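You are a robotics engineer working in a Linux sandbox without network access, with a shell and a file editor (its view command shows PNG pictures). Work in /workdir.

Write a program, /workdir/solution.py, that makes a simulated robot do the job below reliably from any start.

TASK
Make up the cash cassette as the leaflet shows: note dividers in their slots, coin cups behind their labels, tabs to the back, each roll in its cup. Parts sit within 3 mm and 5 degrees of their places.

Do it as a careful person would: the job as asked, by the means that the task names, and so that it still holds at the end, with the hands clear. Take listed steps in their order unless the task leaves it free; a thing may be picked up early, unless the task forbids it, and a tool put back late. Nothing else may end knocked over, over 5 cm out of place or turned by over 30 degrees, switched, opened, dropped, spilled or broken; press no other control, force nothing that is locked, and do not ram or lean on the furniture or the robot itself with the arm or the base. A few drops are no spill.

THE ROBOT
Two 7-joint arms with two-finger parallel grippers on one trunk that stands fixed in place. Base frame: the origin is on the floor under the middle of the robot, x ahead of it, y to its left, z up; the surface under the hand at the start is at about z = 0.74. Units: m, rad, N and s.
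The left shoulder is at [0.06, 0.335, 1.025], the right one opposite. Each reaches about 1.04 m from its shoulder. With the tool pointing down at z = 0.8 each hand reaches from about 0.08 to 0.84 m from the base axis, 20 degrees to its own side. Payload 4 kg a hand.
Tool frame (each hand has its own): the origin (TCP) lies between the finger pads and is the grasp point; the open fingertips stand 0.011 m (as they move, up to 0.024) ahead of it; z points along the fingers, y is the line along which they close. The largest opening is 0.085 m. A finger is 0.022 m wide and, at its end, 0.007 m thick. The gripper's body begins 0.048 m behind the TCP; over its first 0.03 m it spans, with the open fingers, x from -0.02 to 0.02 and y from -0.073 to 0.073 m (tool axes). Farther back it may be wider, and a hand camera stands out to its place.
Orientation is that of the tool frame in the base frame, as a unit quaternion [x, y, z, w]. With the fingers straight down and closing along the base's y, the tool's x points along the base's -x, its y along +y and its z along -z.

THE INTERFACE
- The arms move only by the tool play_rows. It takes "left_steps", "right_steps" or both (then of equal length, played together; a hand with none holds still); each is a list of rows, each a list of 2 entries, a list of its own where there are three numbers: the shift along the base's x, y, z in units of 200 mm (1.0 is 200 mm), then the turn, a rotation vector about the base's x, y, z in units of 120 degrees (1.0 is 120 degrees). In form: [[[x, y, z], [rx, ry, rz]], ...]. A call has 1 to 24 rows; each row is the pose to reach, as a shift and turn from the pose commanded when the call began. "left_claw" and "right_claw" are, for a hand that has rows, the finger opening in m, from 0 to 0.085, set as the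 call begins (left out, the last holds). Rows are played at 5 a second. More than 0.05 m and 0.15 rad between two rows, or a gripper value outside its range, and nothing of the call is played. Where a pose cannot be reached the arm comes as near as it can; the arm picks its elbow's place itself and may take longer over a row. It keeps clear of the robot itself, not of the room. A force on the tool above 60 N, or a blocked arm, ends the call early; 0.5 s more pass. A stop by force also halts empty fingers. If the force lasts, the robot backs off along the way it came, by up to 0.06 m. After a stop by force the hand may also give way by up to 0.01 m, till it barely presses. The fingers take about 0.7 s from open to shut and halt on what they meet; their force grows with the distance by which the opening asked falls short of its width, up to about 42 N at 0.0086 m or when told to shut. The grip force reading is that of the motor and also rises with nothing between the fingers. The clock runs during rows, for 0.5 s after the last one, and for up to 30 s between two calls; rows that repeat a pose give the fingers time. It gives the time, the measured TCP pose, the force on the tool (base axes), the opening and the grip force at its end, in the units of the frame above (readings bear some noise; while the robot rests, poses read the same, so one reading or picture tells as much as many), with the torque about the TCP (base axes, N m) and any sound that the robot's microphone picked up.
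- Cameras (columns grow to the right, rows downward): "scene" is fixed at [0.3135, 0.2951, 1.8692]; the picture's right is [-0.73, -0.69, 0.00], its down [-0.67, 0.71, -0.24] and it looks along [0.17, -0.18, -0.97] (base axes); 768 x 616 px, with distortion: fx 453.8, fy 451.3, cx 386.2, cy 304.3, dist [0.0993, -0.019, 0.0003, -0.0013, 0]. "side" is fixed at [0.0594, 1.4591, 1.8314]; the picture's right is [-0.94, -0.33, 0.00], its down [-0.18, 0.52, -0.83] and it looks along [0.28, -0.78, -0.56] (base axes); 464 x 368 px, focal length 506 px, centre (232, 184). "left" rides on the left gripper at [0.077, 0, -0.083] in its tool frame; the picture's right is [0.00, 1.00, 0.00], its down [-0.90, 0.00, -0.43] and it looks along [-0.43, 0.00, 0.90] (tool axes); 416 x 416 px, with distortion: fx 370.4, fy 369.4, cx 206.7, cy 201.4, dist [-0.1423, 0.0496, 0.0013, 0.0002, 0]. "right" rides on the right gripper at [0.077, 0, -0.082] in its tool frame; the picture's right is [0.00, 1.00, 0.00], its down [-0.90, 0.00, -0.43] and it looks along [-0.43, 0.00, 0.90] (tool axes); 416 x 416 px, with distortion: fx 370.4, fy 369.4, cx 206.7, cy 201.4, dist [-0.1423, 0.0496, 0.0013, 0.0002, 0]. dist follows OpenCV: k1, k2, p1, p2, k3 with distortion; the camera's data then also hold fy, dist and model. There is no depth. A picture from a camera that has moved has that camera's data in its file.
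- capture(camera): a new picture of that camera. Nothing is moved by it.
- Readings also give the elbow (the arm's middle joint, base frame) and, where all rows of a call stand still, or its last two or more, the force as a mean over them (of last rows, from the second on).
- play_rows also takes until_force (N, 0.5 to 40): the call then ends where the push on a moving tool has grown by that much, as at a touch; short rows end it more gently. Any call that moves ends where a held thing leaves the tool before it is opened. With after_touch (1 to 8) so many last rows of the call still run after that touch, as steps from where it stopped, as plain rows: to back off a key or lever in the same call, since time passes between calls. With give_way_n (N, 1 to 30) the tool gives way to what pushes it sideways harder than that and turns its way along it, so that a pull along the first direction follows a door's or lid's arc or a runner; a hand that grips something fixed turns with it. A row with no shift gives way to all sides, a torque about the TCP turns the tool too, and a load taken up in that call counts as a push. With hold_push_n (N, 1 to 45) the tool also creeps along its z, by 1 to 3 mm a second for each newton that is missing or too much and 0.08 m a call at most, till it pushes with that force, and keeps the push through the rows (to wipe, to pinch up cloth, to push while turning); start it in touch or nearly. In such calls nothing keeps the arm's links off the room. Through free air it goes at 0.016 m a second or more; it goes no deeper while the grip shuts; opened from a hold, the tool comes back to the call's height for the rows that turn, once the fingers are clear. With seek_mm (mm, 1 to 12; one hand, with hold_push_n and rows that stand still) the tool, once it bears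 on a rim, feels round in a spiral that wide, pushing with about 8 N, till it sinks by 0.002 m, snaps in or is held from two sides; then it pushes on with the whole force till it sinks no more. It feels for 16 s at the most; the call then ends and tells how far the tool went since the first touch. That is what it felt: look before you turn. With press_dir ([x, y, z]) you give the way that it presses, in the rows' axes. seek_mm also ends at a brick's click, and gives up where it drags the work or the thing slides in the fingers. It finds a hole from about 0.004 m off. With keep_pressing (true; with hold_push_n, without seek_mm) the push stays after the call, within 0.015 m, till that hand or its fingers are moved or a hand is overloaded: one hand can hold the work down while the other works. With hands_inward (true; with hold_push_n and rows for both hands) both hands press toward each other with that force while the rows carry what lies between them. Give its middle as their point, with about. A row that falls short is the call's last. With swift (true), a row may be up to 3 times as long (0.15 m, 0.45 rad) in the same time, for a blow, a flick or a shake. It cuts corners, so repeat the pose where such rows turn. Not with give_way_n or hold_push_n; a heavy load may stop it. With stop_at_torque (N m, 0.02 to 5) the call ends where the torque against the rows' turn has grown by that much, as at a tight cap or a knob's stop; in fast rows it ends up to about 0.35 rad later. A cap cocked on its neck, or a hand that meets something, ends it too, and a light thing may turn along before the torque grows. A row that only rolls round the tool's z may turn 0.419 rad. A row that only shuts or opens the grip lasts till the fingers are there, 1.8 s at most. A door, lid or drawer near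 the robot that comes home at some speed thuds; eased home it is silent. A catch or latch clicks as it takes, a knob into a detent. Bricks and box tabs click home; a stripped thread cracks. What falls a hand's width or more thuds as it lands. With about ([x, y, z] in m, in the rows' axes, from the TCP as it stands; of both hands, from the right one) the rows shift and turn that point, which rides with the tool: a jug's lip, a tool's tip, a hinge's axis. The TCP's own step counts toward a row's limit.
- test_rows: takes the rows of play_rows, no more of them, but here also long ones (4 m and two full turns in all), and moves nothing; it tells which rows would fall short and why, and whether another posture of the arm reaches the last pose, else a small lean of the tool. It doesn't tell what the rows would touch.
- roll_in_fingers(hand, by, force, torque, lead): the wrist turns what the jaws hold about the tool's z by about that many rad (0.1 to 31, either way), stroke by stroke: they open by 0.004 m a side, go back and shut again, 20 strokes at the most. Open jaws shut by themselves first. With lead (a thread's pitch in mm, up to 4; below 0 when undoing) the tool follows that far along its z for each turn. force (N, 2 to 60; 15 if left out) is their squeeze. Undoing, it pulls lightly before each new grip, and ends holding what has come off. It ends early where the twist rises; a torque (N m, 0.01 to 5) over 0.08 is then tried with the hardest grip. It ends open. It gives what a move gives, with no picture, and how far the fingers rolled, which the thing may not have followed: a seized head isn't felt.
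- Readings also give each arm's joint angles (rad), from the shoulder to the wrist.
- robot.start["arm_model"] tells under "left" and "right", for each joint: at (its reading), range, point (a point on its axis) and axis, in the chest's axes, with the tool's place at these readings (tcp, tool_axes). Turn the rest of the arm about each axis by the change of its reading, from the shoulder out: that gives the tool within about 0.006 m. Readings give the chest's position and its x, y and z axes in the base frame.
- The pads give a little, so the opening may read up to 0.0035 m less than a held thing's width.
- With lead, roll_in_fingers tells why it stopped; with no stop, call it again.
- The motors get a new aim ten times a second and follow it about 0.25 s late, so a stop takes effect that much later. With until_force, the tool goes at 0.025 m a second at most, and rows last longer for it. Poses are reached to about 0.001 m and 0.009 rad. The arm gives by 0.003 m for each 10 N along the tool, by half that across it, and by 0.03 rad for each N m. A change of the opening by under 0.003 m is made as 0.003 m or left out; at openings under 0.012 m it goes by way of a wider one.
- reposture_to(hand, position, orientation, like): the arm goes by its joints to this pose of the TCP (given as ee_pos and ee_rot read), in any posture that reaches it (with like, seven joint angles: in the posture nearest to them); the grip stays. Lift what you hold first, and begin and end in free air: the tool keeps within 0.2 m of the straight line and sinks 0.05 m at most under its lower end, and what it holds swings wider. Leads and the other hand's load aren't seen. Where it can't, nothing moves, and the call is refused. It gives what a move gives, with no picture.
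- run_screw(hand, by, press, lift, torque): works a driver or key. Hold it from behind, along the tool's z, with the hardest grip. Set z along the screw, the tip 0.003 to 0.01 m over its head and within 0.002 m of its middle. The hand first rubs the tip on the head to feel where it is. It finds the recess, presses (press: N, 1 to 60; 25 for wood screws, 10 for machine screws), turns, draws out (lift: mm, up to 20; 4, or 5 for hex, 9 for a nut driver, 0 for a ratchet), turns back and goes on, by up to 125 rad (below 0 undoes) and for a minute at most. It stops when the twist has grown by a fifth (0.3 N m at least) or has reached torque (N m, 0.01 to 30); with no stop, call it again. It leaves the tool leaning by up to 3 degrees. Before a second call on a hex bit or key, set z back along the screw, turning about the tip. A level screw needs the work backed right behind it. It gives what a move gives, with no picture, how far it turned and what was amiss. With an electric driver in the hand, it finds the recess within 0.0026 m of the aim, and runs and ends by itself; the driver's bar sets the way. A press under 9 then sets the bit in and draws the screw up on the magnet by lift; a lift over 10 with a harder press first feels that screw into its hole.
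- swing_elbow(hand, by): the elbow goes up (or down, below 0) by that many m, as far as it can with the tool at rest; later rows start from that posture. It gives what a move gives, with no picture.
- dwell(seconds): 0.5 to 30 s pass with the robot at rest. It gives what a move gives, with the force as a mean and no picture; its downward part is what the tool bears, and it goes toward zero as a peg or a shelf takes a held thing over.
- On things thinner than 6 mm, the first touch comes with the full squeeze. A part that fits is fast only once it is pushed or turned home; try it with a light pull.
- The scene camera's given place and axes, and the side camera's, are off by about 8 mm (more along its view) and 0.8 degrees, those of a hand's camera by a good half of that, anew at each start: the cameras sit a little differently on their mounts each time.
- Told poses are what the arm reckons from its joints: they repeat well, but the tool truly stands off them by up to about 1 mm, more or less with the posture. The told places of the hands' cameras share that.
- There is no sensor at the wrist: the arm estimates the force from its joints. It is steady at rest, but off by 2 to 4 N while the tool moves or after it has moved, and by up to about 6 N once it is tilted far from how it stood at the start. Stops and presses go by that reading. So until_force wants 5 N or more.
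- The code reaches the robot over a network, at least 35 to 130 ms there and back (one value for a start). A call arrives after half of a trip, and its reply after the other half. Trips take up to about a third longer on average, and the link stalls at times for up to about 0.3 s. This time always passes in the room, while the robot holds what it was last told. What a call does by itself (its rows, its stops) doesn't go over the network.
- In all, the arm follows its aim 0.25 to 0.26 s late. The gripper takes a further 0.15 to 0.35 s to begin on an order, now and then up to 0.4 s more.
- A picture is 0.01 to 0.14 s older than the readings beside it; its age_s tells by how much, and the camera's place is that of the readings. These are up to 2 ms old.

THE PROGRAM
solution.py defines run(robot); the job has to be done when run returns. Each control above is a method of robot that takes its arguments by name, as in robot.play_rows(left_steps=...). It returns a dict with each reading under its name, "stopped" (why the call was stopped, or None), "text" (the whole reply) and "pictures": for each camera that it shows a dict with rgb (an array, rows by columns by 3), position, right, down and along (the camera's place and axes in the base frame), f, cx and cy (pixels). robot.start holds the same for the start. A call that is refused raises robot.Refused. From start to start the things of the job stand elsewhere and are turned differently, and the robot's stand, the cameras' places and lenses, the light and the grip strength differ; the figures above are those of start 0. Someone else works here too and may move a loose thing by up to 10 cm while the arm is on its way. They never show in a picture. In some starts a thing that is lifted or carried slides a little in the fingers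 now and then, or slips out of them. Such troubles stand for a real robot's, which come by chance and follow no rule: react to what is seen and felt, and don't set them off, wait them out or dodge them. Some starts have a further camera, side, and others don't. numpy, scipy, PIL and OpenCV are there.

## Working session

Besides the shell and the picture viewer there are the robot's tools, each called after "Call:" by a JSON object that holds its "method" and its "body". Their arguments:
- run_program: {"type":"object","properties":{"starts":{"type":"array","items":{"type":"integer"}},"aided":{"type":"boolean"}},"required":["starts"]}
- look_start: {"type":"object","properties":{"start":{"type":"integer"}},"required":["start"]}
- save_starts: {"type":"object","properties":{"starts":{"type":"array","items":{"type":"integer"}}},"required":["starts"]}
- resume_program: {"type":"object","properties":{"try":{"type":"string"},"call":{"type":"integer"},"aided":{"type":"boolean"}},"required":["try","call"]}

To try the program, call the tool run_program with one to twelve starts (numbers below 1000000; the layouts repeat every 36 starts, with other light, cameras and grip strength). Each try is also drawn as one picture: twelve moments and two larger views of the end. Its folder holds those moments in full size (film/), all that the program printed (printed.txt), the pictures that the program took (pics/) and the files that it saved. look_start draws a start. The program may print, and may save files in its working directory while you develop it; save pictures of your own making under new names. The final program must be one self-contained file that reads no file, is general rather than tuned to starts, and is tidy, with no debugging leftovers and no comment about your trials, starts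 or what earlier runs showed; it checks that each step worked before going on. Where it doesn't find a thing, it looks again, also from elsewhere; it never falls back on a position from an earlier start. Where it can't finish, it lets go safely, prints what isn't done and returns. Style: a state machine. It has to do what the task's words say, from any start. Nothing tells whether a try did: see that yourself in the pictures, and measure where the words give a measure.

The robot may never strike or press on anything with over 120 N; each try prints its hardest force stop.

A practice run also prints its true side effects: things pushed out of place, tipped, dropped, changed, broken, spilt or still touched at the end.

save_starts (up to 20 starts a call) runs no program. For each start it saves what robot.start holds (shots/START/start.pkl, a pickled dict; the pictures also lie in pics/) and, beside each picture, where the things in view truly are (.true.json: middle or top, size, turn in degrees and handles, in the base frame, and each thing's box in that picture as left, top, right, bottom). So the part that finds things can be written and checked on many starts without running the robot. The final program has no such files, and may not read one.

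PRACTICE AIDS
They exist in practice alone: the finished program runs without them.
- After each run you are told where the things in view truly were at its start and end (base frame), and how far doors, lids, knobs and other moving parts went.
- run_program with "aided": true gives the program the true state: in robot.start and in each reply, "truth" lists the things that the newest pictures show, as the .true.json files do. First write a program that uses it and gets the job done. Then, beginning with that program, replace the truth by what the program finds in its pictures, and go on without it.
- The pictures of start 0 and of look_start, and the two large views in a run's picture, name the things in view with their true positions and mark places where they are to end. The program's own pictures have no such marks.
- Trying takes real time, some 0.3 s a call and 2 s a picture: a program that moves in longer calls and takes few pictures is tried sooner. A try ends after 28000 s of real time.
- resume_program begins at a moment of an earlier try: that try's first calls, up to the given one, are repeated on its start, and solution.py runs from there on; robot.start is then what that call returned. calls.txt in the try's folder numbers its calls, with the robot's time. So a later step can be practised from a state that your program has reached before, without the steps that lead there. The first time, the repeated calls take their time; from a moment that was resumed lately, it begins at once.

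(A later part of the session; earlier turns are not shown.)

Call:
{"method": "run_program", "body": {"starts": [10,22,19,31,7,35,9,23], "aided": true}}

```text
start 10: the program ran to its end; ended at 113 s after 79 calls; force stops 0; side effects: none; picture: runs/006_start10/film.png
truly, at the start (base frame, m): note divider middle [0.71, -0.271, 0.769], turned -97.0 degrees; note divider middle [0.742, -0.274, 0.769], turned -97.0 degrees; note divider middle [0.774, -0.278, 0.769], turned -97.0 degrees; one cent cup middle [0.631, 0.349, 0.767], turned -96.0 degrees; two cent cup middle [0.463, 0.537, 0.767], turned -74.0 degrees; five cent cup middle [0.501, 0.453, 0.767], turned -98.0 degrees; ten cent cup middle [0.488, 0.28, 0.767], turned -99.0 degrees; twenty cent cup middle [0.681, 0.428, 0.767], turned 90.0 degrees; fifty cent cup middle [0.659, 0.509, 0.767], turned -99.0 degrees; one euro cup middle [0.48, 0.382, 0.767], turned -96.0 degrees; two euro cup middle [0.682, 0.28, 0.767], turned -86.0 degrees; one cent roll middle [0.48, -0.294, 0.758], turned -91.0 degrees; two cent roll middle [0.591, -0.343, 0.76], turned -91.0 degrees; five cent roll middle [0.593, -0.194, 0.761], turned -91.0 degrees; ten cent roll middle [0.481, -0.242, 0.76], turned -91.0 degrees; twenty cent roll middle [0.592, -0.294, 0.761], turned -91.0 degrees
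truly, at the end (base frame, m): note divider middle [0.71, -0.271, 0.769], turned -97.0 degrees; note divider middle [0.742, -0.274, 0.769], turned -97.0 degrees; note divider middle [0.774, -0.278, 0.769], turned -97.0 degrees; one cent cup middle [0.631, 0.349, 0.767], turned -96.0 degrees; two cent cup middle [0.463, 0.537, 0.767], turned -74.0 degrees; five cent cup middle [0.501, 0.453, 0.767], turned -98.0 degrees; ten cent cup middle [0.488, 0.28, 0.767], turned -99.0 degrees; twenty cent cup middle [0.681, 0.428, 0.767], turned 90.0 degrees; fifty cent cup middle [0.659, 0.509, 0.767], turned -99.0 degrees; one euro cup middle [0.48, 0.382, 0.767], turned -96.0 degrees; two euro cup middle [0.682, 0.28, 0.767], turned -86.0 degrees; one cent roll middle [0.48, -0.294, 0.758], turned -91.0 degrees; two cent roll middle [0.591, -0.343, 0.76], turned -91.0 degrees; five cent roll middle [0.593, -0.194, 0.761], turned -91.0 degrees; ten cent roll middle [0.481, -0.242, 0.76], turned -91.0 degrees; twenty cent roll middle [0.592, -0.294, 0.761], turned -91.0 degrees
0.085 0.3 [0.801, 0.695, -0.323, 1.639, 0.944, 0.803, -1.696] []
right t 81.0 aim [ 0.5822 -0.036   0.9088] err mm [ 0.4 -0.2  0.6] rot [ 0.08 -0.02  0.14] F [-0.4, -1.1, 1.4] w 0.085 0.1 [0.445, 0.606, -0.346, 1.679, 0.927, 0.665, -1.381] []
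right t 83.3 aim [ 0.489  -0.294   0.8556] err mm [-0.6 -0.4  0.7] rot [ 0.    0.11 -0.11] F [1.7, 1.1, 1.6] w 0.085 0.0 [-0.358, 0.625, -0.654, 1.824, 0.489, 0.862, -0.534] []
right t 85.0 aim [ 0.5579 -0.343   0.8523] err mm [-0.2 -0.1  0.3] rot [-0.31  0.04 -0.19] F [-0.1, 0.4, -0.1] w 0.085 0.1 [-0.269, 0.513, -0.318, 2.07, 0.827, 0.206, -0.763] []
right t 86.7 aim [ 0.5599 -0.194   0.8533] err mm [-0.5  0.5  0.4] rot [-0.22  0.04 -0.05] F [-0.4, -0.7, 0.1] w 0.085 0.0 [0.236, 0.532, -0.162, 1.988, 0.841, 0.316, -1.127] []
right t 89.6 aim [ 0.5414 -0.2407  0.9028] err mm [-0.8  0.1  0.3] rot [-0.09  0.07  0.11] F [2.0, 1.7, -0.8] w 0.085 0.1 [0.042, 0.576, -0.222, 1.569, 0.143, 1.014, -1.525] []
right t 92.5 aim [ 0.4644 -0.212   0.8566] err mm [-0.1  0.3  0.8] rot [ 0.01 -0.06 -0.11] F [0.8, -1.0, 0.1] w 0.085 0.0 [0.073, 0.428, -0.358, 2.117, 0.6, 0.44, -0.909] []
right t 94.6 aim [ 0.676 -0.274  0.91 ] err mm [ 0.2 -0.2 -0.1] rot [-0.11 -0.03 -0.04] F [0.3, 0.9, -1.3] w 0.085 0.2 [0.099, 0.543, -0.04, 1.855, 0.873, 0.131, -0.962] []
right t 96.0 aim [ 0.7032 -0.274   0.8794] err mm [-0.2  0.1  0.4] rot [0.11 0.12 0.03] F [-0.2, 1.6, 0.9] w 0.085 0.0 [-0.136, 0.71, -0.4, 1.59, 0.71, 0.482, -0.682] []
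right t 99.1 aim [ 0.662 -0.274  0.929] err mm [0.1 0.2 0.3] rot [ 0.34 -0.15 -0.09] F [-0.5, 0.5, 1.0] w 0.0203 0.0 [-0.367, 0.703, -0.812, 1.552, 0.824, 0.812, 0.494] []
right t 104.0 aim [ 0.662 -0.274  0.929] err mm [ 0.3 -0.1  0.5] rot [-0.15  0.29  0.03] F [-0.5, 1.4, 0.1] w 0.0203 0.0 [-0.024, 0.572, -0.215, 1.557, 0.274, 0.661, -1.541] []
right t 105.1 aim [ 0.6323 -0.2741  0.9895] err mm [-0.9 -0.3  0.3] rot [-0.11  0.12 -0.03] F [0.4, -0.8, -0.1] w 0.0203 0.0 [-0.063, 0.445, -0.271, 1.566, 0.253, 0.782, -1.527] []
right t 107.9 aim [ 0.36 -0.58  1.08] err mm [-0.6 -0.8  1. ] rot [-0.23 -0.23 -0.11] F [0.2, -1.5, 1.1] w 0.0203 0.1 [-1.093, 0.223, -0.501, 1.522, 0.108, 1.419, 0.585] []
left t 110.3 aim [0.6 0.6 1. ] err mm [ 0.4 -0.4 -0.3] rot [-0.   -0.11  0.23] F [0.0, 1.4, 0.2] w 0.0 32.2 [-0.723, 0.85, -0.716, 0.859, 0.515, 1.571, 0.199] []
left t 112.8 aim [0.6 0.6 1. ] err mm [ 0.1 -0.2 -0.8] rot [-0.   -0.11  0.23] F [-0.1, 0.9, -0.3] w 0.0402 0.1 [-0.723, 0.85, -0.716, 0.86, 0.515, 1.569, 0.199] []

start 22: the program ran to its end; ended at 113 s after 79 calls; force stops 0; side effects: none; picture: runs/006_start22/film.png
truly, at the start (base frame, m): note divider middle [0.883, -0.264, 0.769], turned -90.0 degrees; note divider middle [0.915, -0.264, 0.769], turned -90.0 degrees; note divider middle [0.947, -0.264, 0.769], turned -90.0 degrees; one cent cup middle [0.768, 0.351, 0.767], turned -96.0 degrees; two cent cup middle [0.557, 0.511, 0.767], turned -96.0 degrees; five cent cup middle [0.596, 0.436, 0.767], turned -84.0 degrees; ten cent cup middle [0.571, 0.282, 0.767], turned -103.0 degrees; twenty cent cup middle [0.794, 0.421, 0.767], turned -89.0 degrees; fifty cent cup middle [0.689, 0.535, 0.767], turned -118.0 degrees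; one euro cup middle [0.578, 0.371, 0.767], turned -89.0 degrees; two euro cup middle [0.719, 0.282, 0.767], turned -97.0 degrees; one cent roll middle [0.577, -0.327, 0.758], turned -82.0 degrees; two cent roll middle [0.694, -0.36, 0.76], turned -82.0 degrees; five cent roll middle [0.675, -0.212, 0.761], turned -82.0 degrees; ten cent roll middle [0.57, -0.276, 0.76], turned -82.0 degrees; twenty cent roll middle [0.688, -0.311, 0.761], turned -82.0 degrees
truly, at the end (base frame, m): note divider middle [0.883, -0.264, 0.769], turned -90.0 degrees; note divider middle [0.915, -0.264, 0.769], turned -90.0 degrees; note divider middle [0.947, -0.264, 0.769], turned -90.0 degrees; one cent cup middle [0.768, 0.351, 0.767], turned -96.0 degrees; two cent cup middle [0.557, 0.511, 0.767], turned -96.0 degrees; five cent cup middle [0.596, 0.436, 0.767], turned -84.0 degrees; ten cent cup middle [0.571, 0.282, 0.767], turned -103.0 degrees; twenty cent cup middle [0.794, 0.421, 0.767], turned -89.0 degrees; fifty cent cup middle [0.689, 0.535, 0.767], turned -118.0 degrees; one euro cup middle [0.578, 0.371, 0.767], turned -89.0 degrees; two euro cup middle [0.719, 0.282, 0.767], turned -97.0 degrees; one cent roll middle [0.577, -0.327, 0.758], turned -82.0 degrees; two cent roll middle [0.694, -0.36, 0.76], turned -82.0 degrees; five cent roll middle [0.675, -0.212, 0.761], turned -82.0 degrees; ten cent roll middle [0.57, -0.276, 0.76], turned -82.0 degrees; twenty cent roll middle [0.688, -0.311, 0.761], turned -82.0 degrees
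852 0.0 [0.749, 0.838, -0.157, 1.292, 0.691, 0.798, -1.274] []
right t 79.5 aim [ 0.7062 -0.024   0.9088] err mm [-0.3 -0.5 -0.1] rot [-0.05  0.09 -0.25] F [-1.3, 1.7, 0.0] w 0.0852 0.1 [0.44, 0.808, -0.227, 1.244, 0.661, 0.749, -0.979] []
right t 82.2 aim [ 0.5439 -0.327   0.8503] err mm [-0.8 -0.3  0.3] rot [ 0.02 -0.29 -0.11] F [0.1, -0.6, -0.9] w 0.0852 0.0 [-0.136, 0.48, -0.19, 2.129, 0.778, 0.134, -0.766] []
right t 83.9 aim [ 0.6609 -0.36    0.8523] err mm [ 0.4 -0.2 -0.5] rot [-0.09  0.04 -0.14] F [-1.2, 0.1, 0.1] w 0.0852 0.0 [-0.365, 0.709, -0.469, 1.717, 0.73, 0.414, -0.559] []
right t 85.6 aim [ 0.6419 -0.212   0.8533] err mm [-0.8  0.3 -0.3] rot [-0.22 -0.07 -0.05] F [-0.6, -0.4, -0.2] w 0.0852 0.0 [0.072, 0.661, -0.279, 1.744, 0.742, 0.424, -0.892] []
right t 88.5 aim [ 0.6304 -0.2747  0.9028] err mm [-0.  -0.3 -0.1] rot [-0.09  0.07 -0.05] F [1.9, -1.1, 0.8] w 0.0852 0.0 [-0.016, 0.756, -0.216, 1.223, 0.161, 1.18, -1.428] []
right t 91.3 aim [ 0.5534 -0.246   0.8566] err mm [-0.6 -0.1  0.6] rot [0.1  0.05 0.13] F [0.5, -1.3, 1.0] w 0.0852 0.1 [-0.108, 0.572, -0.44, 1.869, 0.576, 0.557, -0.702] []
right t 93.8 aim [ 0.849 -0.264  0.91 ] err mm [0.  0.1 0.2] rot [-0.25  0.08  0.03] F [-0.2, 0.4, -1.7] w 0.0852 0.1 [-0.066, 0.908, -0.377, 1.155, 0.716, 0.532, -0.59] []
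right t 95.1 aim [ 0.8762 -0.264   0.8794] err mm [0.1 0.  0.1] rot [-0.22 -0.02 -0.06] F [1.2, -0.4, 0.2] w 0.0852 0.1 [-0.045, 1.115, -0.487, 0.726, 0.611, 0.906, -0.349] []
right t 98.3 aim [ 0.835 -0.264  0.929] err mm [-0.3  0.   0.4] rot [-0.12 -0.08 -0.28] F [0.2, 0.3, -0.7] w 0.0199 0.1 [-0.098, 1.068, -0.716, 0.702, 0.754, 1.152, 0.845] []
right t 103.2 aim [ 0.835 -0.264  0.929] err mm [ 0.1 -0.1  0.5] rot [0.04 0.15 0.01] F [-0.3, -1.0, 0.5] w 0.0199 0.0 [0.003, 1.011, -0.318, 0.7, 0.356, 1.087, -1.454] []
right t 104.2 aim [ 0.8051 -0.2641  0.9895] err mm [-0.3 -0.1 -0.4] rot [0.04 0.15 0.01] F [-1.2, -0.7, -1.4] w 0.0199 0.1 [-0.019, 0.89, -0.363, 0.77, 0.374, 1.147, -1.475] []
right t 108.4 aim [ 0.36 -0.58  1.08] err mm [0.3 0.4 0.3] rot [ 0.11 -0.34 -0.11] F [-0.9, -0.9, 2.7] w 0.0199 0.0 [-1.297, 0.272, -0.791, 1.517, 0.19, 1.431, 0.499] []
left t 110.8 aim [0.6 0.6 1. ] err mm [-0.1 -0.4 -0.7] rot [-0.   -0.11  0.11] F [0.0, -1.9, 0.3] w 0.0 28.1 [-0.721, 0.846, -0.705, 0.864, 0.506, 1.566, 0.204] []
left t 113.2 aim [0.6 0.6 1. ] err mm [-0.3 -0.3 -0.7] rot [-0.   -0.11  0.11] F [0.0, -1.8, 0.2] w 0.04 0.1 [-0.721, 0.846, -0.705, 0.864, 0.506, 1.566, 0.204] []

start 19: the program ran to its end; ended at 114 s after 79 calls; force stops 0; side effects: none; picture: runs/006_start19/film.png
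truly, at the start (base frame, m): note divider middle [0.711, -0.405, 0.769], turned -113.0 degrees; note divider middle [0.74, -0.417, 0.769], turned -113.0 degrees; note divider middle [0.77, -0.43, 0.769], turned -113.0 degrees; one cent cup middle [0.616, 0.202, 0.767], turned -86.0 degrees; two cent cup middle [0.464, 0.357, 0.767], turned -91.0 degrees; five cent cup middle [0.47, 0.28, 0.767], turned -104.0 degrees; ten cent cup middle [0.482, 0.134, 0.767], turned -87.0 degrees; twenty cent cup middle [0.63, 0.272, 0.767], turned -87.0 degrees; fifty cent cup middle [0.678, 0.346, 0.767], turned -101.0 degrees; one euro cup middle [0.486, 0.203, 0.767], turned -94.0 degrees; two euro cup middle [0.643, 0.134, 0.767], turned -95.0 degrees; one cent roll middle [0.463, -0.485, 0.758], turned -93.0 degrees; two cent roll middle [0.572, -0.539, 0.76], turned -93.0 degrees; five cent roll middle [0.58, -0.39, 0.761], turned -93.0 degrees; ten cent roll middle [0.466, -0.434, 0.76], turned -93.0 degrees; twenty cent roll middle [0.575, -0.49, 0.761], turned -93.0 degrees
truly, at the end (base frame, m): note divider middle [0.711, -0.405, 0.769], turned -113.0 degrees; note divider middle [0.74, -0.417, 0.769], turned -113.0 degrees; note divider middle [0.77, -0.43, 0.769], turned -113.0 degrees; one cent cup middle [0.616, 0.202, 0.767], turned -86.0 degrees; two cent cup middle [0.464, 0.357, 0.767], turned -91.0 degrees; five cent cup middle [0.47, 0.28, 0.767], turned -104.0 degrees; ten cent cup middle [0.482, 0.134, 0.767], turned -87.0 degrees; twenty cent cup middle [0.63, 0.272, 0.767], turned -87.0 degrees; fifty cent cup middle [0.678, 0.346, 0.767], turned -101.0 degrees; one euro cup middle [0.486, 0.203, 0.767], turned -94.0 degrees; two euro cup middle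 [0.643, 0.134, 0.767], turned -95.0 degrees; one cent roll middle [0.463, -0.485, 0.758], turned -93.0 degrees; two cent roll middle [0.572, -0.539, 0.76], turned -93.0 degrees; five cent roll middle [0.58, -0.39, 0.761], turned -93.0 degrees; ten cent roll middle [0.466, -0.434, 0.76], turned -93.0 degrees; twenty cent roll middle [0.575, -0.49, 0.761], turned -93.0 degrees
.0, 1.5] w 0.0853 0.0 [1.576, 0.728, 1.082, 2.009, -0.775, 0.442, -0.089] []
right t 79.5 aim [ 0.5742 -0.148   0.9088] err mm [-0.3 -0.9 -0. ] rot [ 0.17  0.2  -0.19] F [-2.6, -0.5, 1.7] w 0.0853 0.0 [1.11, 0.593, 0.948, 1.944, -0.796, 0.41, 0.295] []
right t 82.5 aim [ 0.472  -0.485   0.8556] err mm [-0.4 -1.  -0.3] rot [ 0.11  0.11 -0.23] F [0.0, 1.1, -0.9] w 0.0853 0.1 [0.188, 0.66, 0.846, 1.829, -0.606, 0.937, 0.927] []
right t 84.3 aim [ 0.5389 -0.539   0.8523] err mm [-0.7 -0.9 -0.3] rot [0.11 0.18 0.02] F [-0.2, 1.3, 1.5] w 0.0853 0.0 [-0.22, 0.572, 0.461, 1.967, -1.108, 0.532, 1.52] []
right t 86.1 aim [ 0.5469 -0.39    0.8533] err mm [-0.3 -0.4 -0.6] rot [0.   0.07 0.  ] F [-1.0, 0.1, 2.4] w 0.0853 0.1 [0.152, 0.496, 0.435, 2.112, -1.141, 0.312, 1.253] []
right t 89.2 aim [ 0.5264 -0.4327  0.9028] err mm [ 0.1 -0.3 -0.3] rot [ 0.03 -0.16 -0.3 ] F [0.0, 0.2, 0.3] w 0.0853 0.0 [0.452, 0.785, 1.176, 1.648, -0.763, 1.237, -0.339] []
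right t 92.1 aim [ 0.4494 -0.404   0.8566] err mm [-0.3 -1.  -0. ] rot [-0.07  0.05 -0.36] F [0.9, -0.6, 2.2] w 0.0853 0.1 [0.339, 0.421, 0.752, 2.231, -0.86, 0.489, 1.079] []
right t 94.3 aim [ 0.674 -0.417  0.91 ] err mm [ 0.  -0.3 -0.5] rot [ 0.22 -0.07 -0.29] F [0.1, 0.6, 2.4] w 0.0853 0.1 [0.108, 0.572, 0.454, 1.862, -1.386, 0.367, 1.435] []
right t 95.8 aim [ 0.7012 -0.417   0.8794] err mm [ 0.4 -0.4 -0.1] rot [-0.14 -0.02  0.08] F [-1.2, -0.3, 2.9] w 0.0853 0.0 [0.26, 0.761, 0.73, 1.611, -1.066, 0.656, 0.997] []
right t 99.0 aim [ 0.66  -0.417  0.929] err mm [-0.1 -0.5  0.2] rot [-0.04  0.15 -0.01] F [-1.4, -2.1, 1.0] w 0.0201 0.0 [0.183, 0.606, 0.585, 1.574, -0.628, 0.75, 1.88] []
right t 104.0 aim [ 0.66  -0.417  0.929] err mm [-0.3 -0.3  0.1] rot [-0.06  0.13 -0.27] F [-0.5, -0.2, 0.3] w 0.0201 0.0 [0.45, 0.778, 1.117, 1.588, -1.052, 0.993, -0.284] []
right t 105.1 aim [ 0.6297 -0.4173  0.9891] err mm [-0.7 -0.9 -0.9] rot [-0.05 -0.04 -0.18] F [0.2, -0.3, -0.3] w 0.0201 0.0 [0.517, 0.653, 1.197, 1.6, -0.925, 1.059, -0.34] []
right t 107.9 aim [ 0.36 -0.58  1.08] err mm [-0.5 -0.7  0.4] rot [ 0.   -0.11 -0.23] F [0.7, 0.9, 0.7] w 0.0201 0.0 [0.126, 0.279, 1.1, 1.56, -0.251, 1.454, 0.984] []
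left t 111.0 aim [0.6 0.6 1. ] err mm [ 0.8 -0.4  0.7] rot [-0.11  0.   -0.23] F [1.5, -0.5, 1.5] w 0.0 21.2 [-0.84, 1.063, -1.415, 0.841, 1.087, 1.796, -0.014] []
left t 113.6 aim [0.6 0.6 1. ] err mm [ 0.8 -0.3  0.7] rot [-0.11  0.   -0.23] F [1.5, -0.6, 1.4] w 0.04 0.1 [-0.84, 1.063, -1.415, 0.841, 1.087, 1.796, -0.014] []

start 31: the program ran to its end; ended at 117 s after 79 calls; force stops 0; side effects: none; picture: runs/006_start31/film.png
truly, at the start (base frame, m): note divider middle [0.75, -0.378, 0.769], turned -105.0 degrees; note divider middle [0.781, -0.386, 0.769], turned -105.0 degrees; note divider middle [0.812, -0.394, 0.769], turned -105.0 degrees; one cent cup middle [0.709, 0.242, 0.767], turned -90.0 degrees; two cent cup middle [0.525, 0.419, 0.767], turned 45.0 degrees; five cent cup middle [0.561, 0.327, 0.767], turned -90.0 degrees; ten cent cup middle [0.52, 0.179, 0.767], turned -86.0 degrees; twenty cent cup middle [0.732, 0.314, 0.767], turned -90.0 degrees; fifty cent cup middle [0.701, 0.421, 0.767], turned -105.0 degrees; one euro cup middle [0.542, 0.253, 0.767], turned -85.0 degrees; two euro cup middle [0.669, 0.176, 0.767], turned -92.0 degrees; one cent roll middle [0.53, -0.421, 0.758], turned -88.0 degrees; two cent roll middle [0.644, -0.465, 0.76], turned -88.0 degrees; five cent roll middle [0.638, -0.316, 0.761], turned -88.0 degrees; ten cent roll middle [0.528, -0.369, 0.76], turned -88.0 degrees; twenty cent roll middle [0.642, -0.415, 0.761], turned -88.0 degrees
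truly, at the end (base frame, m): note divider middle [0.75, -0.378, 0.769], turned -105.0 degrees; note divider middle [0.781, -0.386, 0.769], turned -105.0 degrees; note divider middle [0.812, -0.394, 0.769], turned -105.0 degrees; one cent cup middle [0.709, 0.242, 0.767], turned -90.0 degrees; two cent cup middle [0.525, 0.419, 0.767], turned 45.0 degrees; five cent cup middle [0.561, 0.327, 0.767], turned -90.0 degrees; ten cent cup middle [0.52, 0.179, 0.767], turned -86.0 degrees; twenty cent cup middle [0.732, 0.314, 0.767], turned -90.0 degrees; fifty cent cup middle [0.701, 0.421, 0.767], turned -105.0 degrees; one euro cup middle [0.542, 0.253, 0.767], turned -85.0 degrees; two euro cup middle [0.669, 0.176, 0.767], turned -92.0 degrees; one cent roll middle [0.53, -0.421, 0.758], turned -88.0 degrees; two cent roll middle [0.644, -0.465, 0.76], turned -88.0 degrees; five cent roll middle [0.638, -0.316, 0.761], turned -88.0 degrees; ten cent roll middle [0.528, -0.369, 0.76], turned -88.0 degrees; twenty cent roll middle [0.642, -0.415, 0.761], turned -88.0 degrees
0.66, -0.391, 1.735, 1.033, 0.693, -1.611] []
right t 84.9 aim [ 0.6422 -0.116   0.9088] err mm [ 0.6 -0.1 -0.4] rot [-0.06 -0.13  0.22] F [-0.5, 0.6, -2.5] w 0.0851 0.0 [0.185, 0.637, -0.431, 1.651, 0.941, 0.611, -1.194] []
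right t 87.7 aim [ 0.539  -0.421   0.8556] err mm [-0.3 -0.4 -0.4] rot [0.11 0.11 0.  ] F [-2.0, -0.1, -1.0] w 0.0851 0.1 [-0.63, 0.757, -0.735, 1.62, 0.579, 0.995, -0.293] []
right t 89.4 aim [ 0.6109 -0.465   0.8523] err mm [-0.3 -0.3  0.3] rot [-0.11  0.04 -0.02] F [-2.9, 0.7, -3.2] w 0.0851 0.1 [-0.726, 0.7, -0.63, 1.819, 0.77, 0.386, -0.37] []
right t 91.2 aim [ 0.6049 -0.316   0.8533] err mm [-0.   0.3  0.7] rot [-0.14  0.04  0.09] F [-1.0, -1.0, -0.9] w 0.0851 0.0 [-0.243, 0.597, -0.394, 1.915, 0.836, 0.323, -0.796] []
right t 94.1 aim [ 0.5884 -0.3677  0.9028] err mm [0.1 0.2 0.4] rot [ 0.09 -0.07  0.11] F [-0.8, 0.2, -2.3] w 0.0851 0.0 [-0.264, 0.672, -0.33, 1.412, 0.229, 1.094, -1.325] []
right t 97.0 aim [ 0.5114 -0.339   0.8566] err mm [-0.4 -0.2  0.2] rot [ 0.01 -0.06 -0.11] F [-1.1, -1.5, -2.5] w 0.0851 0.1 [-0.44, 0.515, -0.565, 2.03, 0.634, 0.476, -0.571] []
right t 99.2 aim [ 0.715 -0.386  0.91 ] err mm [0.5 0.1 0.4] rot [-0.11 -0.03 -0.04] F [-2.4, -0.1, -2.1] w 0.0851 0.2 [-0.374, 0.648, -0.391, 1.71, 0.791, 0.211, -0.592] []
right t 100.5 aim [ 0.7422 -0.386   0.8794] err mm [-0.3  0.3  0. ] rot [-0.22  0.12 -0.06] F [-1.3, -0.5, -2.4] w 0.0851 0.2 [-0.426, 0.827, -0.59, 1.433, 0.737, 0.572, -0.443] []
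right t 103.7 aim [ 0.701 -0.386  0.929] err mm [ 0.4 -0.6  0.3] rot [-0.07 -0.16 -0.17] F [-0.5, -1.1, -2.3] w 0.0203 0.0 [-0.597, 0.84, -0.955, 1.401, 0.89, 0.908, 0.712] []
right t 108.6 aim [ 0.701 -0.386  0.929] err mm [ 0.1 -0.3  0.4] rot [-0.33 -0.   -0.07] F [0.0, 0.7, -0.6] w 0.0203 0.1 [-0.326, 0.674, -0.382, 1.412, 0.326, 0.726, -1.36] []
right t 109.7 aim [ 0.6711 -0.3863  0.9894] err mm [-0.3 -0.3  0.2] rot [ 0.04 -0.11 -0.16] F [-1.6, 0.3, -1.8] w 0.0203 0.1 [-0.389, 0.555, -0.45, 1.424, 0.293, 0.834, -1.337] []
right t 112.3 aim [ 0.36 -0.58  1.08] err mm [-0.6 -0.3  0.4] rot [ 0.11 -0.11 -0.  ] F [-1.5, 0.8, -0.5] w 0.0203 0.0 [-1.323, 0.281, -0.827, 1.513, 0.206, 1.438, 0.487] []
left t 114.8 aim [0.6 0.6 1. ] err mm [ 0.3 -0.5 -0.7] rot [-0.23 -0.11 -0.11] F [-2.3, 0.9, 0.2] w 0.0 31.4 [-0.447, 0.759, 0.051, 0.878, -0.038, 1.504, 0.487] []
left t 117.3 aim [0.6 0.6 1. ] err mm [ 0.2 -0.4 -0.6] rot [-0.23 -0.11 -0.11] F [-2.3, 0.8, 0.2] w 0.04 0.1 [-0.447, 0.759, 0.051, 0.88, -0.038, 1.504, 0.487] []

start 7: the program ran to its end; ended at 115 s after 79 calls; force stops 0; side effects: none; picture: runs/006_start7/film.png
truly, at the start (base frame, m): note divider middle [0.76, -0.315, 0.769], turned -114.0 degrees; note divider middle [0.789, -0.329, 0.769], turned -114.0 degrees; note divider middle [0.818, -0.342, 0.769], turned -114.0 degrees; one cent cup middle [0.63, 0.302, 0.767], turned -87.0 degrees; two cent cup middle [0.466, 0.464, 0.767], turned -93.0 degrees; five cent cup middle [0.458, 0.377, 0.767], turned -72.0 degrees; ten cent cup middle [0.486, 0.226, 0.767], turned -98.0 degrees; twenty cent cup middle [0.672, 0.372, 0.767], turned -77.0 degrees; fifty cent cup middle [0.657, 0.477, 0.767], turned -108.0 degrees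; one euro cup middle [0.489, 0.299, 0.767], turned -96.0 degrees; two euro cup middle [0.685, 0.236, 0.767], turned -91.0 degrees; one cent roll middle [0.463, -0.348, 0.758], turned -88.0 degrees; two cent roll middle [0.576, -0.394, 0.76], turned -88.0 degrees; five cent roll middle [0.572, -0.244, 0.761], turned -88.0 degrees; ten cent roll middle [0.462, -0.297, 0.76], turned -88.0 degrees; twenty cent roll middle [0.575, -0.344, 0.761], turned -88.0 degrees
truly, at the end (base frame, m): note divider middle [0.76, -0.315, 0.769], turned -114.0 degrees; note divider middle [0.789, -0.329, 0.769], turned -114.0 degrees; note divider middle [0.818, -0.342, 0.769], turned -114.0 degrees; one cent cup middle [0.681, 0.311, 0.767], turned -87.0 degrees; two cent cup middle [0.466, 0.464, 0.767], turned -93.0 degrees; five cent cup middle [0.458, 0.377, 0.767], turned -72.0 degrees; ten cent cup middle [0.486, 0.226, 0.767], turned -98.0 degrees; twenty cent cup middle [0.672, 0.372, 0.767], turned -77.0 degrees; fifty cent cup middle [0.657, 0.477, 0.767], turned -108.0 degrees; one euro cup middle [0.489, 0.299, 0.767], turned -96.0 degrees; two euro cup middle [0.685, 0.236, 0.767], turned -91.0 degrees; one cent roll middle [0.463, -0.348, 0.758], turned -88.0 degrees; two cent roll middle [0.576, -0.394, 0.76], turned -88.0 degrees; five cent roll middle [0.572, -0.244, 0.761], turned -88.0 degrees; ten cent roll middle [0.462, -0.297, 0.76], turned -88.0 degrees; twenty cent roll middle [0.575, -0.344, 0.761], turned -88.0 degrees
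 0.8] w 0.085 0.0 [0.942, 0.592, -0.038, 1.801, 0.787, 0.609, -1.6] []
right t 81.5 aim [ 0.5702 -0.08    0.9088] err mm [ 0.1 -0.4  0.6] rot [-0.14  0.09  0.08] F [-0.5, 0.7, 0.8] w 0.085 0.0 [0.557, 0.513, -0.075, 1.808, 0.742, 0.497, -1.216] []
right t 84.1 aim [ 0.472  -0.348   0.8556] err mm [-0.2 -0.4  0.1] rot [ 0.23 -0.34 -0.23] F [0.7, 0.0, -0.3] w 0.085 0.0 [-0.367, 0.538, -0.449, 1.895, 0.318, 0.773, -0.258] []
right t 85.8 aim [ 0.5429 -0.394   0.8523] err mm [-0.  -0.6  0.2] rot [ 0.11 -0.18  0.02] F [-1.2, 0.0, 1.0] w 0.085 0.1 [-0.407, 0.496, -0.295, 2.105, 0.471, 0.138, -0.278] []
right t 87.6 aim [ 0.5389 -0.244   0.8533] err mm [-0.5  0.3 -0.2] rot [ 0.02 -0.18 -0.11] F [0.7, -0.6, 1.1] w 0.085 0.0 [0.318, 0.469, 0.103, 2.115, 0.384, 0.141, -0.606] []
right t 90.5 aim [ 0.5224 -0.2957  0.9028] err mm [ 0.3 -0.8  0.6] rot [ 0.22 -0.29 -0.05] F [-0.2, 0.5, -1.2] w 0.085 0.1 [0.182, 0.508, 0.168, 1.676, -0.103, 0.962, -1.196] []
right t 93.5 aim [ 0.4454 -0.267   0.8566] err mm [-0.4  0.   0.8] rot [-0.   -0.17  0.  ] F [0.5, 0.0, -0.5] w 0.085 0.0 [0.145, 0.346, -0.07, 2.229, 0.255, 0.318, -0.44] []
right t 96.0 aim [ 0.723 -0.329  0.91 ] err mm [ 0.3 -0.3 -0.4] rot [0.07 0.08 0.15] F [-1.0, 1.0, 1.3] w 0.085 0.2 [-0.065, 0.621, -0.093, 1.702, 0.283, 0.166, -0.255] []
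right t 97.4 aim [ 0.7502 -0.329   0.8794] err mm [-0.4 -0.6  0.3] rot [-0.14  0.09  0.08] F [-1.3, 0.3, 0.7] w 0.085 0.1 [-0.113, 0.763, -0.199, 1.422, 0.295, 0.49, -0.223] []
right t 100.5 aim [ 0.709 -0.329  0.929] err mm [ 0.3 -0.7  0.5] rot [ 0.09 -0.04  0.02] F [-1.1, 0.1, 0.5] w 0.0199 0.1 [-0.314, 0.723, -0.567, 1.386, 0.559, 0.785, 0.827] []
right t 105.5 aim [ 0.709 -0.329  0.929] err mm [-0.  -0.3  0.1] rot [ 0.01 -0.1  -0.  ] F [0.1, 0.5, 0.2] w 0.0199 0.0 [0.024, 0.646, 0.045, 1.403, -0.044, 0.709, -1.189] []
right t 106.6 aim [ 0.679  -0.3293  0.9891] err mm [-0.2 -0.5  0.1] rot [ 0.01 -0.1  -0.  ] F [0.8, -0.9, -0.3] w 0.0199 0.0 [0.031, 0.518, 0.054, 1.422, -0.042, 0.813, -1.19] []
right t 109.5 aim [ 0.36 -0.58  1.08] err mm [-0.7 -0.3  0.1] rot [ 0.11 -0.46  0.23] F [1.8, 0.4, 0.4] w 0.0199 0.1 [-0.75, 0.188, -0.058, 1.538, 0.005, 1.41, 0.698] []
left t 112.6 aim [0.6 0.6 1. ] err mm [ 0.5 -0.2 -0.1] rot [0.11 0.   0.  ] F [1.0, 0.4, 0.5] w 0.0 17.6 [-0.658, 0.812, -0.517, 0.86, 0.368, 1.541, 0.274] []
left t 115.2 aim [0.6 0.6 1. ] err mm [0.4 0.  0.5] rot [0.11 0.   0.  ] F [0.8, 0.5, 0.4] w 0.0402 0.0 [-0.658, 0.813, -0.517, 0.857, 0.368, 1.543, 0.274] []

start 35: the program ran to its end; ended at 111 s after 79 calls; force stops 0; side effects: none; picture: runs/006_start35/film.png
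truly, at the start (base frame, m): note divider middle [0.813, -0.35, 0.769], turned -116.0 degrees; note divider middle [0.841, -0.364, 0.769], turned -116.0 degrees; note divider middle [0.87, -0.378, 0.769], turned -116.0 degrees; one cent cup middle [0.735, 0.248, 0.767], turned -82.0 degrees; two cent cup middle [0.586, 0.432, 0.767], turned -85.0 degrees; five cent cup middle [0.584, 0.344, 0.767], turned -86.0 degrees; ten cent cup middle [0.568, 0.168, 0.767], turned -93.0 degrees; twenty cent cup middle [0.743, 0.329, 0.767], turned -84.0 degrees; fifty cent cup middle [0.743, 0.415, 0.767], turned -71.0 degrees; one euro cup middle [0.587, 0.244, 0.767], turned -94.0 degrees; two euro cup middle [0.76, 0.183, 0.767], turned -93.0 degrees; one cent roll middle [0.565, -0.417, 0.758], turned -99.0 degrees; two cent roll middle [0.667, -0.483, 0.76], turned -99.0 degrees; five cent roll middle [0.691, -0.335, 0.761], turned -99.0 degrees; ten cent roll middle [0.573, -0.366, 0.76], turned -99.0 degrees; twenty cent roll middle [0.675, -0.434, 0.761], turned -99.0 degrees
truly, at the end (base frame, m): note divider middle [0.813, -0.35, 0.769], turned -116.0 degrees; note divider middle [0.841, -0.364, 0.769], turned -116.0 degrees; note divider middle [0.87, -0.378, 0.769], turned -116.0 degrees; one cent cup middle [0.735, 0.248, 0.767], turned -82.0 degrees; two cent cup middle [0.586, 0.432, 0.767], turned -85.0 degrees; five cent cup middle [0.584, 0.344, 0.767], turned -86.0 degrees; ten cent cup middle [0.568, 0.168, 0.767], turned -93.0 degrees; twenty cent cup middle [0.743, 0.329, 0.767], turned -84.0 degrees; fifty cent cup middle [0.743, 0.415, 0.767], turned -71.0 degrees; one euro cup middle [0.587, 0.244, 0.767], turned -94.0 degrees; two euro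 cup middle [0.76, 0.183, 0.767], turned -93.0 degrees; one cent roll middle [0.565, -0.417, 0.758], turned -99.0 degrees; two cent roll middle [0.667, -0.483, 0.76], turned -99.0 degrees; five cent roll middle [0.691, -0.335, 0.761], turned -99.0 degrees; ten cent roll middle [0.573, -0.366, 0.76], turned -99.0 degrees; twenty cent roll middle [0.675, -0.434, 0.761], turned -99.0 degrees
 0.0853 0.1 [0.579, 0.641, -0.147, 1.709, 0.81, 0.545, -1.335] []
right t 78.3 aim [ 0.6862 -0.152   0.9088] err mm [ 0.1 -0.  -0.1] rot [ 0.22 -0.13  0.06] F [1.6, -0.7, 0.5] w 0.0853 0.0 [0.18, 0.661, -0.29, 1.562, 0.731, 0.546, -0.927] []
right t 80.8 aim [ 0.5319 -0.417   0.8503] err mm [-0.   0.   0.1] rot [ 0.14  0.04 -0.09] F [1.5, -1.6, 0.4] w 0.0853 0.1 [-0.576, 0.515, -0.433, 2.119, 0.74, 0.157, -0.473] []
right t 82.5 aim [ 0.6339 -0.483   0.8523] err mm [-0.2  0.  -0.3] rot [ 0.25  0.04 -0.06] F [0.9, -2.3, 0.1] w 0.0853 0.1 [-0.738, 0.752, -0.642, 1.723, 0.721, 0.433, -0.281] []
right t 84.2 aim [ 0.6579 -0.335   0.8533] err mm [0.1 0.3 0.3] rot [0.   0.04 0.  ] F [0.5, -1.9, 1.4] w 0.0853 0.0 [-0.309, 0.696, -0.459, 1.733, 0.759, 0.417, -0.641] []
right t 87.0 aim [ 0.6334 -0.3647  0.9028] err mm [-0.1  0.2  0.3] rot [0.16 0.03 0.11] F [0.7, -1.2, 0.5] w 0.0853 0.1 [-0.223, 0.77, -0.314, 1.216, 0.23, 1.189, -1.314] []
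right t 89.8 aim [ 0.5564 -0.336   0.8566] err mm [-0.1  0.3  0.5] rot [0.11 0.07 0.01] F [0.4, -0.7, 0.3] w 0.0853 0.2 [-0.403, 0.592, -0.559, 1.883, 0.613, 0.553, -0.532] []
right t 91.8 aim [ 0.775 -0.364  0.91 ] err mm [ 0.2 -1.   0.5] rot [0.11 0.08 0.04] F [1.2, -1.4, 1.1] w 0.0853 0.0 [-0.332, 0.766, -0.454, 1.491, 0.789, 0.351, -0.567] []
right t 93.0 aim [ 0.8022 -0.364   0.8794] err mm [-0.  -0.2 -0.1] rot [-0.03  0.12  0.11] F [0.0, -1.6, 0.9] w 0.0853 0.1 [-0.325, 0.942, -0.579, 1.175, 0.689, 0.696, -0.37] []
right t 96.0 aim [ 0.761 -0.364  0.929] err mm [ 0.  -0.3 -0.1] rot [ 0.09 -0.04  0.02] F [2.5, -1.0, -0.1] w 0.0201 0.1 [-0.438, 0.929, -0.88, 1.147, 0.845, 0.995, 0.792] []
right t 100.8 aim [ 0.761 -0.364  0.929] err mm [-0.2  0.3  0.2] rot [ 0.09  0.   -0.08] F [1.1, -1.3, 0.3] w 0.0201 0.1 [-0.236, 0.801, -0.365, 1.155, 0.333, 0.85, -1.37] []
right t 101.8 aim [ 0.7308 -0.3637  0.9892] err mm [-0.5 -0.2  0.6] rot [ 0.01 -0.1  -0.  ] F [1.4, -0.9, -0.1] w 0.0201 0.2 [-0.276, 0.682, -0.414, 1.19, 0.319, 0.939, -1.367] []
right t 105.3 aim [ 0.36 -0.58  1.08] err mm [ 1.2 -0.1  0.4] rot [0.23 0.   0.11] F [0.2, -0.6, -0.2] w 0.0201 0.1 [-1.316, 0.286, -0.827, 1.51, 0.208, 1.44, 0.483] []
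left t 108.4 aim [0.6 0.6 1. ] err mm [-0.3  0.9  0.5] rot [ 0.23 -0.11  0.  ] F [0.8, 1.5, -0.5] w 0.0 35.5 [-0.702, 0.834, -0.644, 0.86, 0.464, 1.559, 0.229] []
left t 110.8 aim [0.6 0.6 1. ] err mm [-0.3  0.8  0.5] rot [ 0.23 -0.11  0.  ] F [0.9, 1.5, -0.4] w 0.0401 0.1 [-0.702, 0.834, -0.644, 0.86, 0.464, 1.559, 0.229] []

start 9: the program ran to its end; ended at 114 s after 79 calls; force stops 0; side effects: none; picture: runs/006_start9/film.png
truly, at the start (base frame, m): note divider middle [0.782, -0.26, 0.769], turned -85.0 degrees; note divider middle [0.814, -0.257, 0.769], turned -85.0 degrees; note divider middle [0.846, -0.254, 0.769], turned -85.0 degrees; one cent cup middle [0.761, 0.397, 0.767], turned -95.0 degrees; two cent cup middle [0.579, 0.551, 0.767], turned -99.0 degrees; five cent cup middle [0.584, 0.473, 0.767], turned -81.0 degrees; ten cent cup middle [0.574, 0.342, 0.767], turned -92.0 degrees; twenty cent cup middle [0.758, 0.471, 0.767], turned -88.0 degrees; fifty cent cup middle [0.774, 0.557, 0.767], turned -58.0 degrees; one euro cup middle [0.586, 0.403, 0.767], turned -87.0 degrees; two euro cup middle [0.767, 0.329, 0.767], turned -93.0 degrees; one cent roll middle [0.564, -0.233, 0.758], turned -96.0 degrees; two cent roll middle [0.671, -0.292, 0.76], turned -96.0 degrees; five cent roll middle [0.685, -0.143, 0.761], turned -96.0 degrees; ten cent roll middle [0.569, -0.182, 0.76], turned -96.0 degrees; twenty cent roll middle [0.676, -0.243, 0.761], turned -96.0 degrees
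truly, at the end (base frame, m): note divider middle [0.782, -0.26, 0.769], turned -85.0 degrees; note divider middle [0.814, -0.257, 0.769], turned -85.0 degrees; note divider middle [0.846, -0.254, 0.769], turned -85.0 degrees; one cent cup middle [0.761, 0.397, 0.767], turned -95.0 degrees; two cent cup middle [0.579, 0.551, 0.767], turned -99.0 degrees; five cent cup middle [0.584, 0.473, 0.767], turned -81.0 degrees; ten cent cup middle [0.574, 0.342, 0.767], turned -92.0 degrees; twenty cent cup middle [0.758, 0.471, 0.767], turned -88.0 degrees; fifty cent cup middle [0.774, 0.557, 0.767], turned -58.0 degrees; one euro cup middle [0.586, 0.403, 0.767], turned -87.0 degrees; two euro cup middle [0.767, 0.329, 0.767], turned -93.0 degrees; one cent roll middle [0.564, -0.233, 0.758], turned -96.0 degrees; two cent roll middle [0.671, -0.292, 0.76], turned -96.0 degrees; five cent roll middle [0.685, -0.143, 0.761], turned -96.0 degrees; ten cent roll middle [0.569, -0.182, 0.76], turned -96.0 degrees; twenty cent roll middle [0.676, -0.243, 0.761], turned -96.0 degrees
 [3.1, 1.3, -1.0] w 0.0851 0.1 [1.004, 0.895, 0.192, 1.162, 0.323, 0.801, -1.094] []
right t 80.2 aim [0.6902 0.032  0.9088] err mm [ 0.7 -0.7  0.2] rot [0.08 0.2  0.14] F [2.3, 1.8, -0.4] w 0.0851 0.0 [0.709, 0.834, 0.133, 1.166, 0.302, 0.742, -0.82] []
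right t 82.8 aim [ 0.5309 -0.233   0.8503] err mm [-0.  -0.2  0.2] rot [ 0.11 -0.18  0.02] F [1.8, 1.3, -0.6] w 0.0851 0.0 [0.382, 0.469, 0.143, 2.135, 0.389, 0.126, -0.644] []
right t 84.4 aim [ 0.6379 -0.292   0.8523] err mm [ 0.1 -0.2 -0.4] rot [-0.   -0.07  0.  ] F [1.5, 2.6, -0.5] w 0.0851 0.0 [0.0, 0.618, -0.12, 1.81, 0.363, 0.297, -0.407] []
right t 86.3 aim [ 0.6519 -0.143   0.8533] err mm [-0.2  0.4 -0.1] rot [-0.   -0.18  0.  ] F [2.2, 1.4, -1.8] w 0.0851 0.1 [0.389, 0.691, 0.007, 1.637, 0.382, 0.431, -0.702] []
right t 89.2 aim [ 0.6294 -0.1807  0.9028] err mm [-0.2  0.1  0. ] rot [-0.04 -0.25 -0.05] F [-0.1, 1.4, -1.1] w 0.0851 0.2 [0.332, 0.773, 0.152, 1.169, -0.11, 1.201, -1.405] []
right t 92.1 aim [ 0.5524 -0.152   0.8566] err mm [-0.4  0.1 -0.5] rot [-0.13 -0.17  0.1 ] F [1.4, 2.2, -0.6] w 0.0851 0.1 [0.347, 0.574, -0.087, 1.791, 0.298, 0.553, -0.649] []
right t 94.3 aim [ 0.748 -0.257  0.91 ] err mm [ 0.1 -0.5 -0. ] rot [ 0.04 -0.07 -0.11] F [2.2, 1.5, -0.6] w 0.0851 0.1 [0.14, 0.668, -0.002, 1.597, 0.391, 0.232, -0.494] []
right t 95.6 aim [ 0.7752 -0.257   0.8794] err mm [ 0.2 -0.1 -0.1] rot [ 0.14  0.23 -0.08] F [0.6, 1.0, -1.2] w 0.0851 0.0 [0.04, 0.822, -0.162, 1.292, 0.328, 0.571, -0.358] []
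right t 98.7 aim [ 0.734 -0.257  0.929] err mm [0.1 0.2 0. ] rot [-0.05 -0.17 -0.26] F [1.7, 1.7, -1.1] w 0.02 0.0 [-0.143, 0.778, -0.536, 1.264, 0.593, 0.853, 0.71] []
right t 103.6 aim [ 0.734 -0.257  0.929] err mm [ 0.   0.7 -0.3] rot [ 0.07 -0.01  0.01] F [0.9, 2.4, -1.7] w 0.02 0.0 [0.154, 0.712, 0.047, 1.276, 0.019, 0.773, -1.356] []
right t 104.7 aim [ 0.704  -0.2563  0.9887] err mm [-0.1 -0.1 -0.4] rot [ 0.16 -0.07  0.03] F [1.0, 1.2, -1.0] w 0.02 0.1 [0.166, 0.59, 0.054, 1.302, 0.021, 0.869, -1.358] []
right t 108.7 aim [ 0.36 -0.58  1.08] err mm [ 0.9  0.  -0.1] rot [ 0.11  0.   -0.23] F [-0.6, 2.0, -0.7] w 0.02 0.0 [-0.74, 0.195, -0.054, 1.531, 0.009, 1.419, 0.684] []
left t 111.1 aim [0.6 0.6 1. ] err mm [0.2 0.6 0. ] rot [ 0.11  0.11 -0.11] F [-3.0, 2.4, 1.7] w 0.0 20.9 [2.238, -1.058, 1.703, 0.899, 1.087, 1.787, -0.012] []
left t 113.6 aim [0.6 0.6 1. ] err mm [0.2 0.6 0.2] rot [ 0.11  0.11 -0.11] F [-3.1, 2.2, 1.7] w 0.04 0.1 [2.238, -1.058, 1.703, 0.899, 1.087, 1.787, -0.012] []

start 23: the program ran to its end; ended at 116 s after 79 calls; force stops 0; side effects: none; picture: runs/006_start23/film.png
truly, at the start (base frame, m): note divider middle [0.82, -0.348, 0.769], turned -79.0 degrees; note divider middle [0.852, -0.342, 0.769], turned -79.0 degrees; note divider middle [0.883, -0.335, 0.769], turned -79.0 degrees; one cent cup middle [0.728, 0.298, 0.767], turned -86.0 degrees; two cent cup middle [0.585, 0.473, 0.767], turned 62.0 degrees; five cent cup middle [0.596, 0.363, 0.767], turned -88.0 degrees; ten cent cup middle [0.593, 0.24, 0.767], turned -87.0 degrees; twenty cent cup middle [0.836, 0.373, 0.767], turned -91.0 degrees; fifty cent cup middle [0.729, 0.459, 0.767], turned -78.0 degrees; one euro cup middle [0.585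, 0.302, 0.767], turned -89.0 degrees; two euro cup middle [0.73, 0.232, 0.767], turned -93.0 degrees; one cent roll middle [0.563, -0.373, 0.758], turned -88.0 degrees; two cent roll middle [0.676, -0.417, 0.76], turned -88.0 degrees; five cent roll middle [0.671, -0.268, 0.761], turned -88.0 degrees; ten cent roll middle [0.561, -0.321, 0.76], turned -88.0 degrees; twenty cent roll middle [0.675, -0.368, 0.761], turned -88.0 degrees
truly, at the end (base frame, m): note divider middle [0.82, -0.348, 0.769], turned -79.0 degrees; note divider middle [0.852, -0.342, 0.769], turned -79.0 degrees; note divider middle [0.883, -0.335, 0.769], turned -79.0 degrees; one cent cup middle [0.728, 0.298, 0.767], turned -86.0 degrees; two cent cup middle [0.585, 0.473, 0.767], turned 62.0 degrees; five cent cup middle [0.596, 0.363, 0.767], turned -88.0 degrees; ten cent cup middle [0.593, 0.24, 0.767], turned -87.0 degrees; twenty cent cup middle [0.836, 0.373, 0.767], turned -91.0 degrees; fifty cent cup middle [0.729, 0.459, 0.767], turned -78.0 degrees; one euro cup middle [0.585, 0.302, 0.767], turned -89.0 degrees; two euro cup middle [0.73, 0.232, 0.767], turned -93.0 degrees; one cent roll middle [0.563, -0.373, 0.758], turned -88.0 degrees; two cent roll middle [0.676, -0.417, 0.76], turned -88.0 degrees; five cent roll middle [0.671, -0.268, 0.761], turned -88.0 degrees; ten cent roll middle [0.561, -0.321, 0.76], turned -88.0 degrees; twenty cent roll middle [0.675, -0.368, 0.761], turned -88.0 degrees
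52 0.1 [0.782, 0.766, -0.08, 1.435, 0.66, 0.707, -1.288] []
right t 81.9 aim [ 0.6862 -0.048   0.9088] err mm [-0.5 -0.5  0.1] rot [-0.14 -0.02  0.08] F [0.8, 0.6, -0.6] w 0.0852 0.1 [0.456, 0.735, -0.143, 1.382, 0.609, 0.656, -0.96] []
right t 85.0 aim [ 0.5299 -0.373   0.8503] err mm [-0.4 -0.1 -0.1] rot [ 0.22 -0.07  0.05] F [1.1, 1.3, -0.1] w 0.0852 0.1 [-0.356, 0.476, -0.291, 2.157, 0.696, 0.117, -0.552] []
right t 86.8 aim [ 0.6429 -0.417   0.8523] err mm [-0.3 -0.6 -0.2] rot [0.2  0.04 0.16] F [-0.6, 1.5, -0.4] w 0.0852 0.0 [-0.525, 0.7, -0.506, 1.754, 0.654, 0.382, -0.372] []
right t 88.5 aim [ 0.6379 -0.268   0.8533] err mm [-0.4 -0.4  0. ] rot [ 0.14  0.04 -0.09] F [2.3, 0.6, -0.9] w 0.0852 0.0 [-0.065, 0.639, -0.295, 1.794, 0.691, 0.367, -0.744] []
right t 91.5 aim [ 0.6214 -0.3197  0.9028] err mm [ 0.5 -0.  -0.3] rot [-0.09  0.07 -0.05] F [0.4, 1.7, 0.2] w 0.0852 0.1 [-0.084, 0.728, -0.19, 1.276, 0.141, 1.152, -1.339] []
right t 94.4 aim [ 0.5444 -0.291   0.8566] err mm [-0.6 -0.2  0.4] rot [-0.03  0.07  0.23] F [1.7, 0.7, -0.3] w 0.0852 0.0 [-0.216, 0.546, -0.435, 1.922, 0.538, 0.513, -0.574] []
right t 96.8 aim [ 0.786 -0.342  0.91 ] err mm [0.3 0.5 0.1] rot [-0.11  0.19 -0.04] F [0.0, -0.5, -1.0] w 0.0852 0.0 [-0.216, 0.764, -0.339, 1.45, 0.646, 0.344, -0.497] []
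right t 98.1 aim [ 0.8132 -0.342   0.8794] err mm [-0.5 -0.4 -0.2] rot [-0.06 -0.02  0.22] F [1.4, 0.8, -1.3] w 0.0852 0.0 [-0.241, 0.944, -0.489, 1.129, 0.602, 0.696, -0.346] []
right t 101.3 aim [ 0.772 -0.342  0.929] err mm [-0.1 -0.4  0.6] rot [-0.07 -0.01 -0.01] F [1.4, 0.9, -1.2] w 0.0204 0.0 [-0.361, 0.925, -0.805, 1.098, 0.787, 0.993, 0.805] []
right t 106.3 aim [ 0.772 -0.342  0.929] err mm [ 0.3  0.3 -0.2] rot [ 0.15  0.09 -0.07] F [2.0, 0.7, -0.7] w 0.0204 0.0 [-0.148, 0.813, -0.271, 1.105, 0.255, 0.866, -1.353] []
right t 107.6 aim [ 0.7423 -0.3417  0.9888] err mm [-0.6 -0.3  0.6] rot [ 0.15  0.09 -0.07] F [0.4, 1.1, -1.8] w 0.0204 0.2 [-0.182, 0.696, -0.316, 1.141, 0.255, 0.953, -1.356] []
right t 110.6 aim [ 0.36 -0.58  1.08] err mm [-0.4  0.1  0. ] rot [ 0.11 -0.11 -0.  ] F [1.2, 1.2, -1.1] w 0.0204 0.0 [-1.216, 0.251, -0.67, 1.517, 0.154, 1.428, 0.538] []
left t 113.8 aim [0.6 0.6 1. ] err mm [0.8 0.1 0.2] rot [0.   0.11 0.11] F [-0.1, 0.6, -0.5] w 0.0 32.8 [-0.576, 0.784, -0.284, 0.859, 0.199, 1.522, 0.36] []
left t 116.3 aim [0.6 0.6 1. ] err mm [0.7 0.  0. ] rot [0.   0.11 0.11] F [-0.1, 0.6, -0.4] w 0.0399 0.0 [-0.574, 0.784, -0.284, 0.86, 0.199, 1.522, 0.36] []
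```

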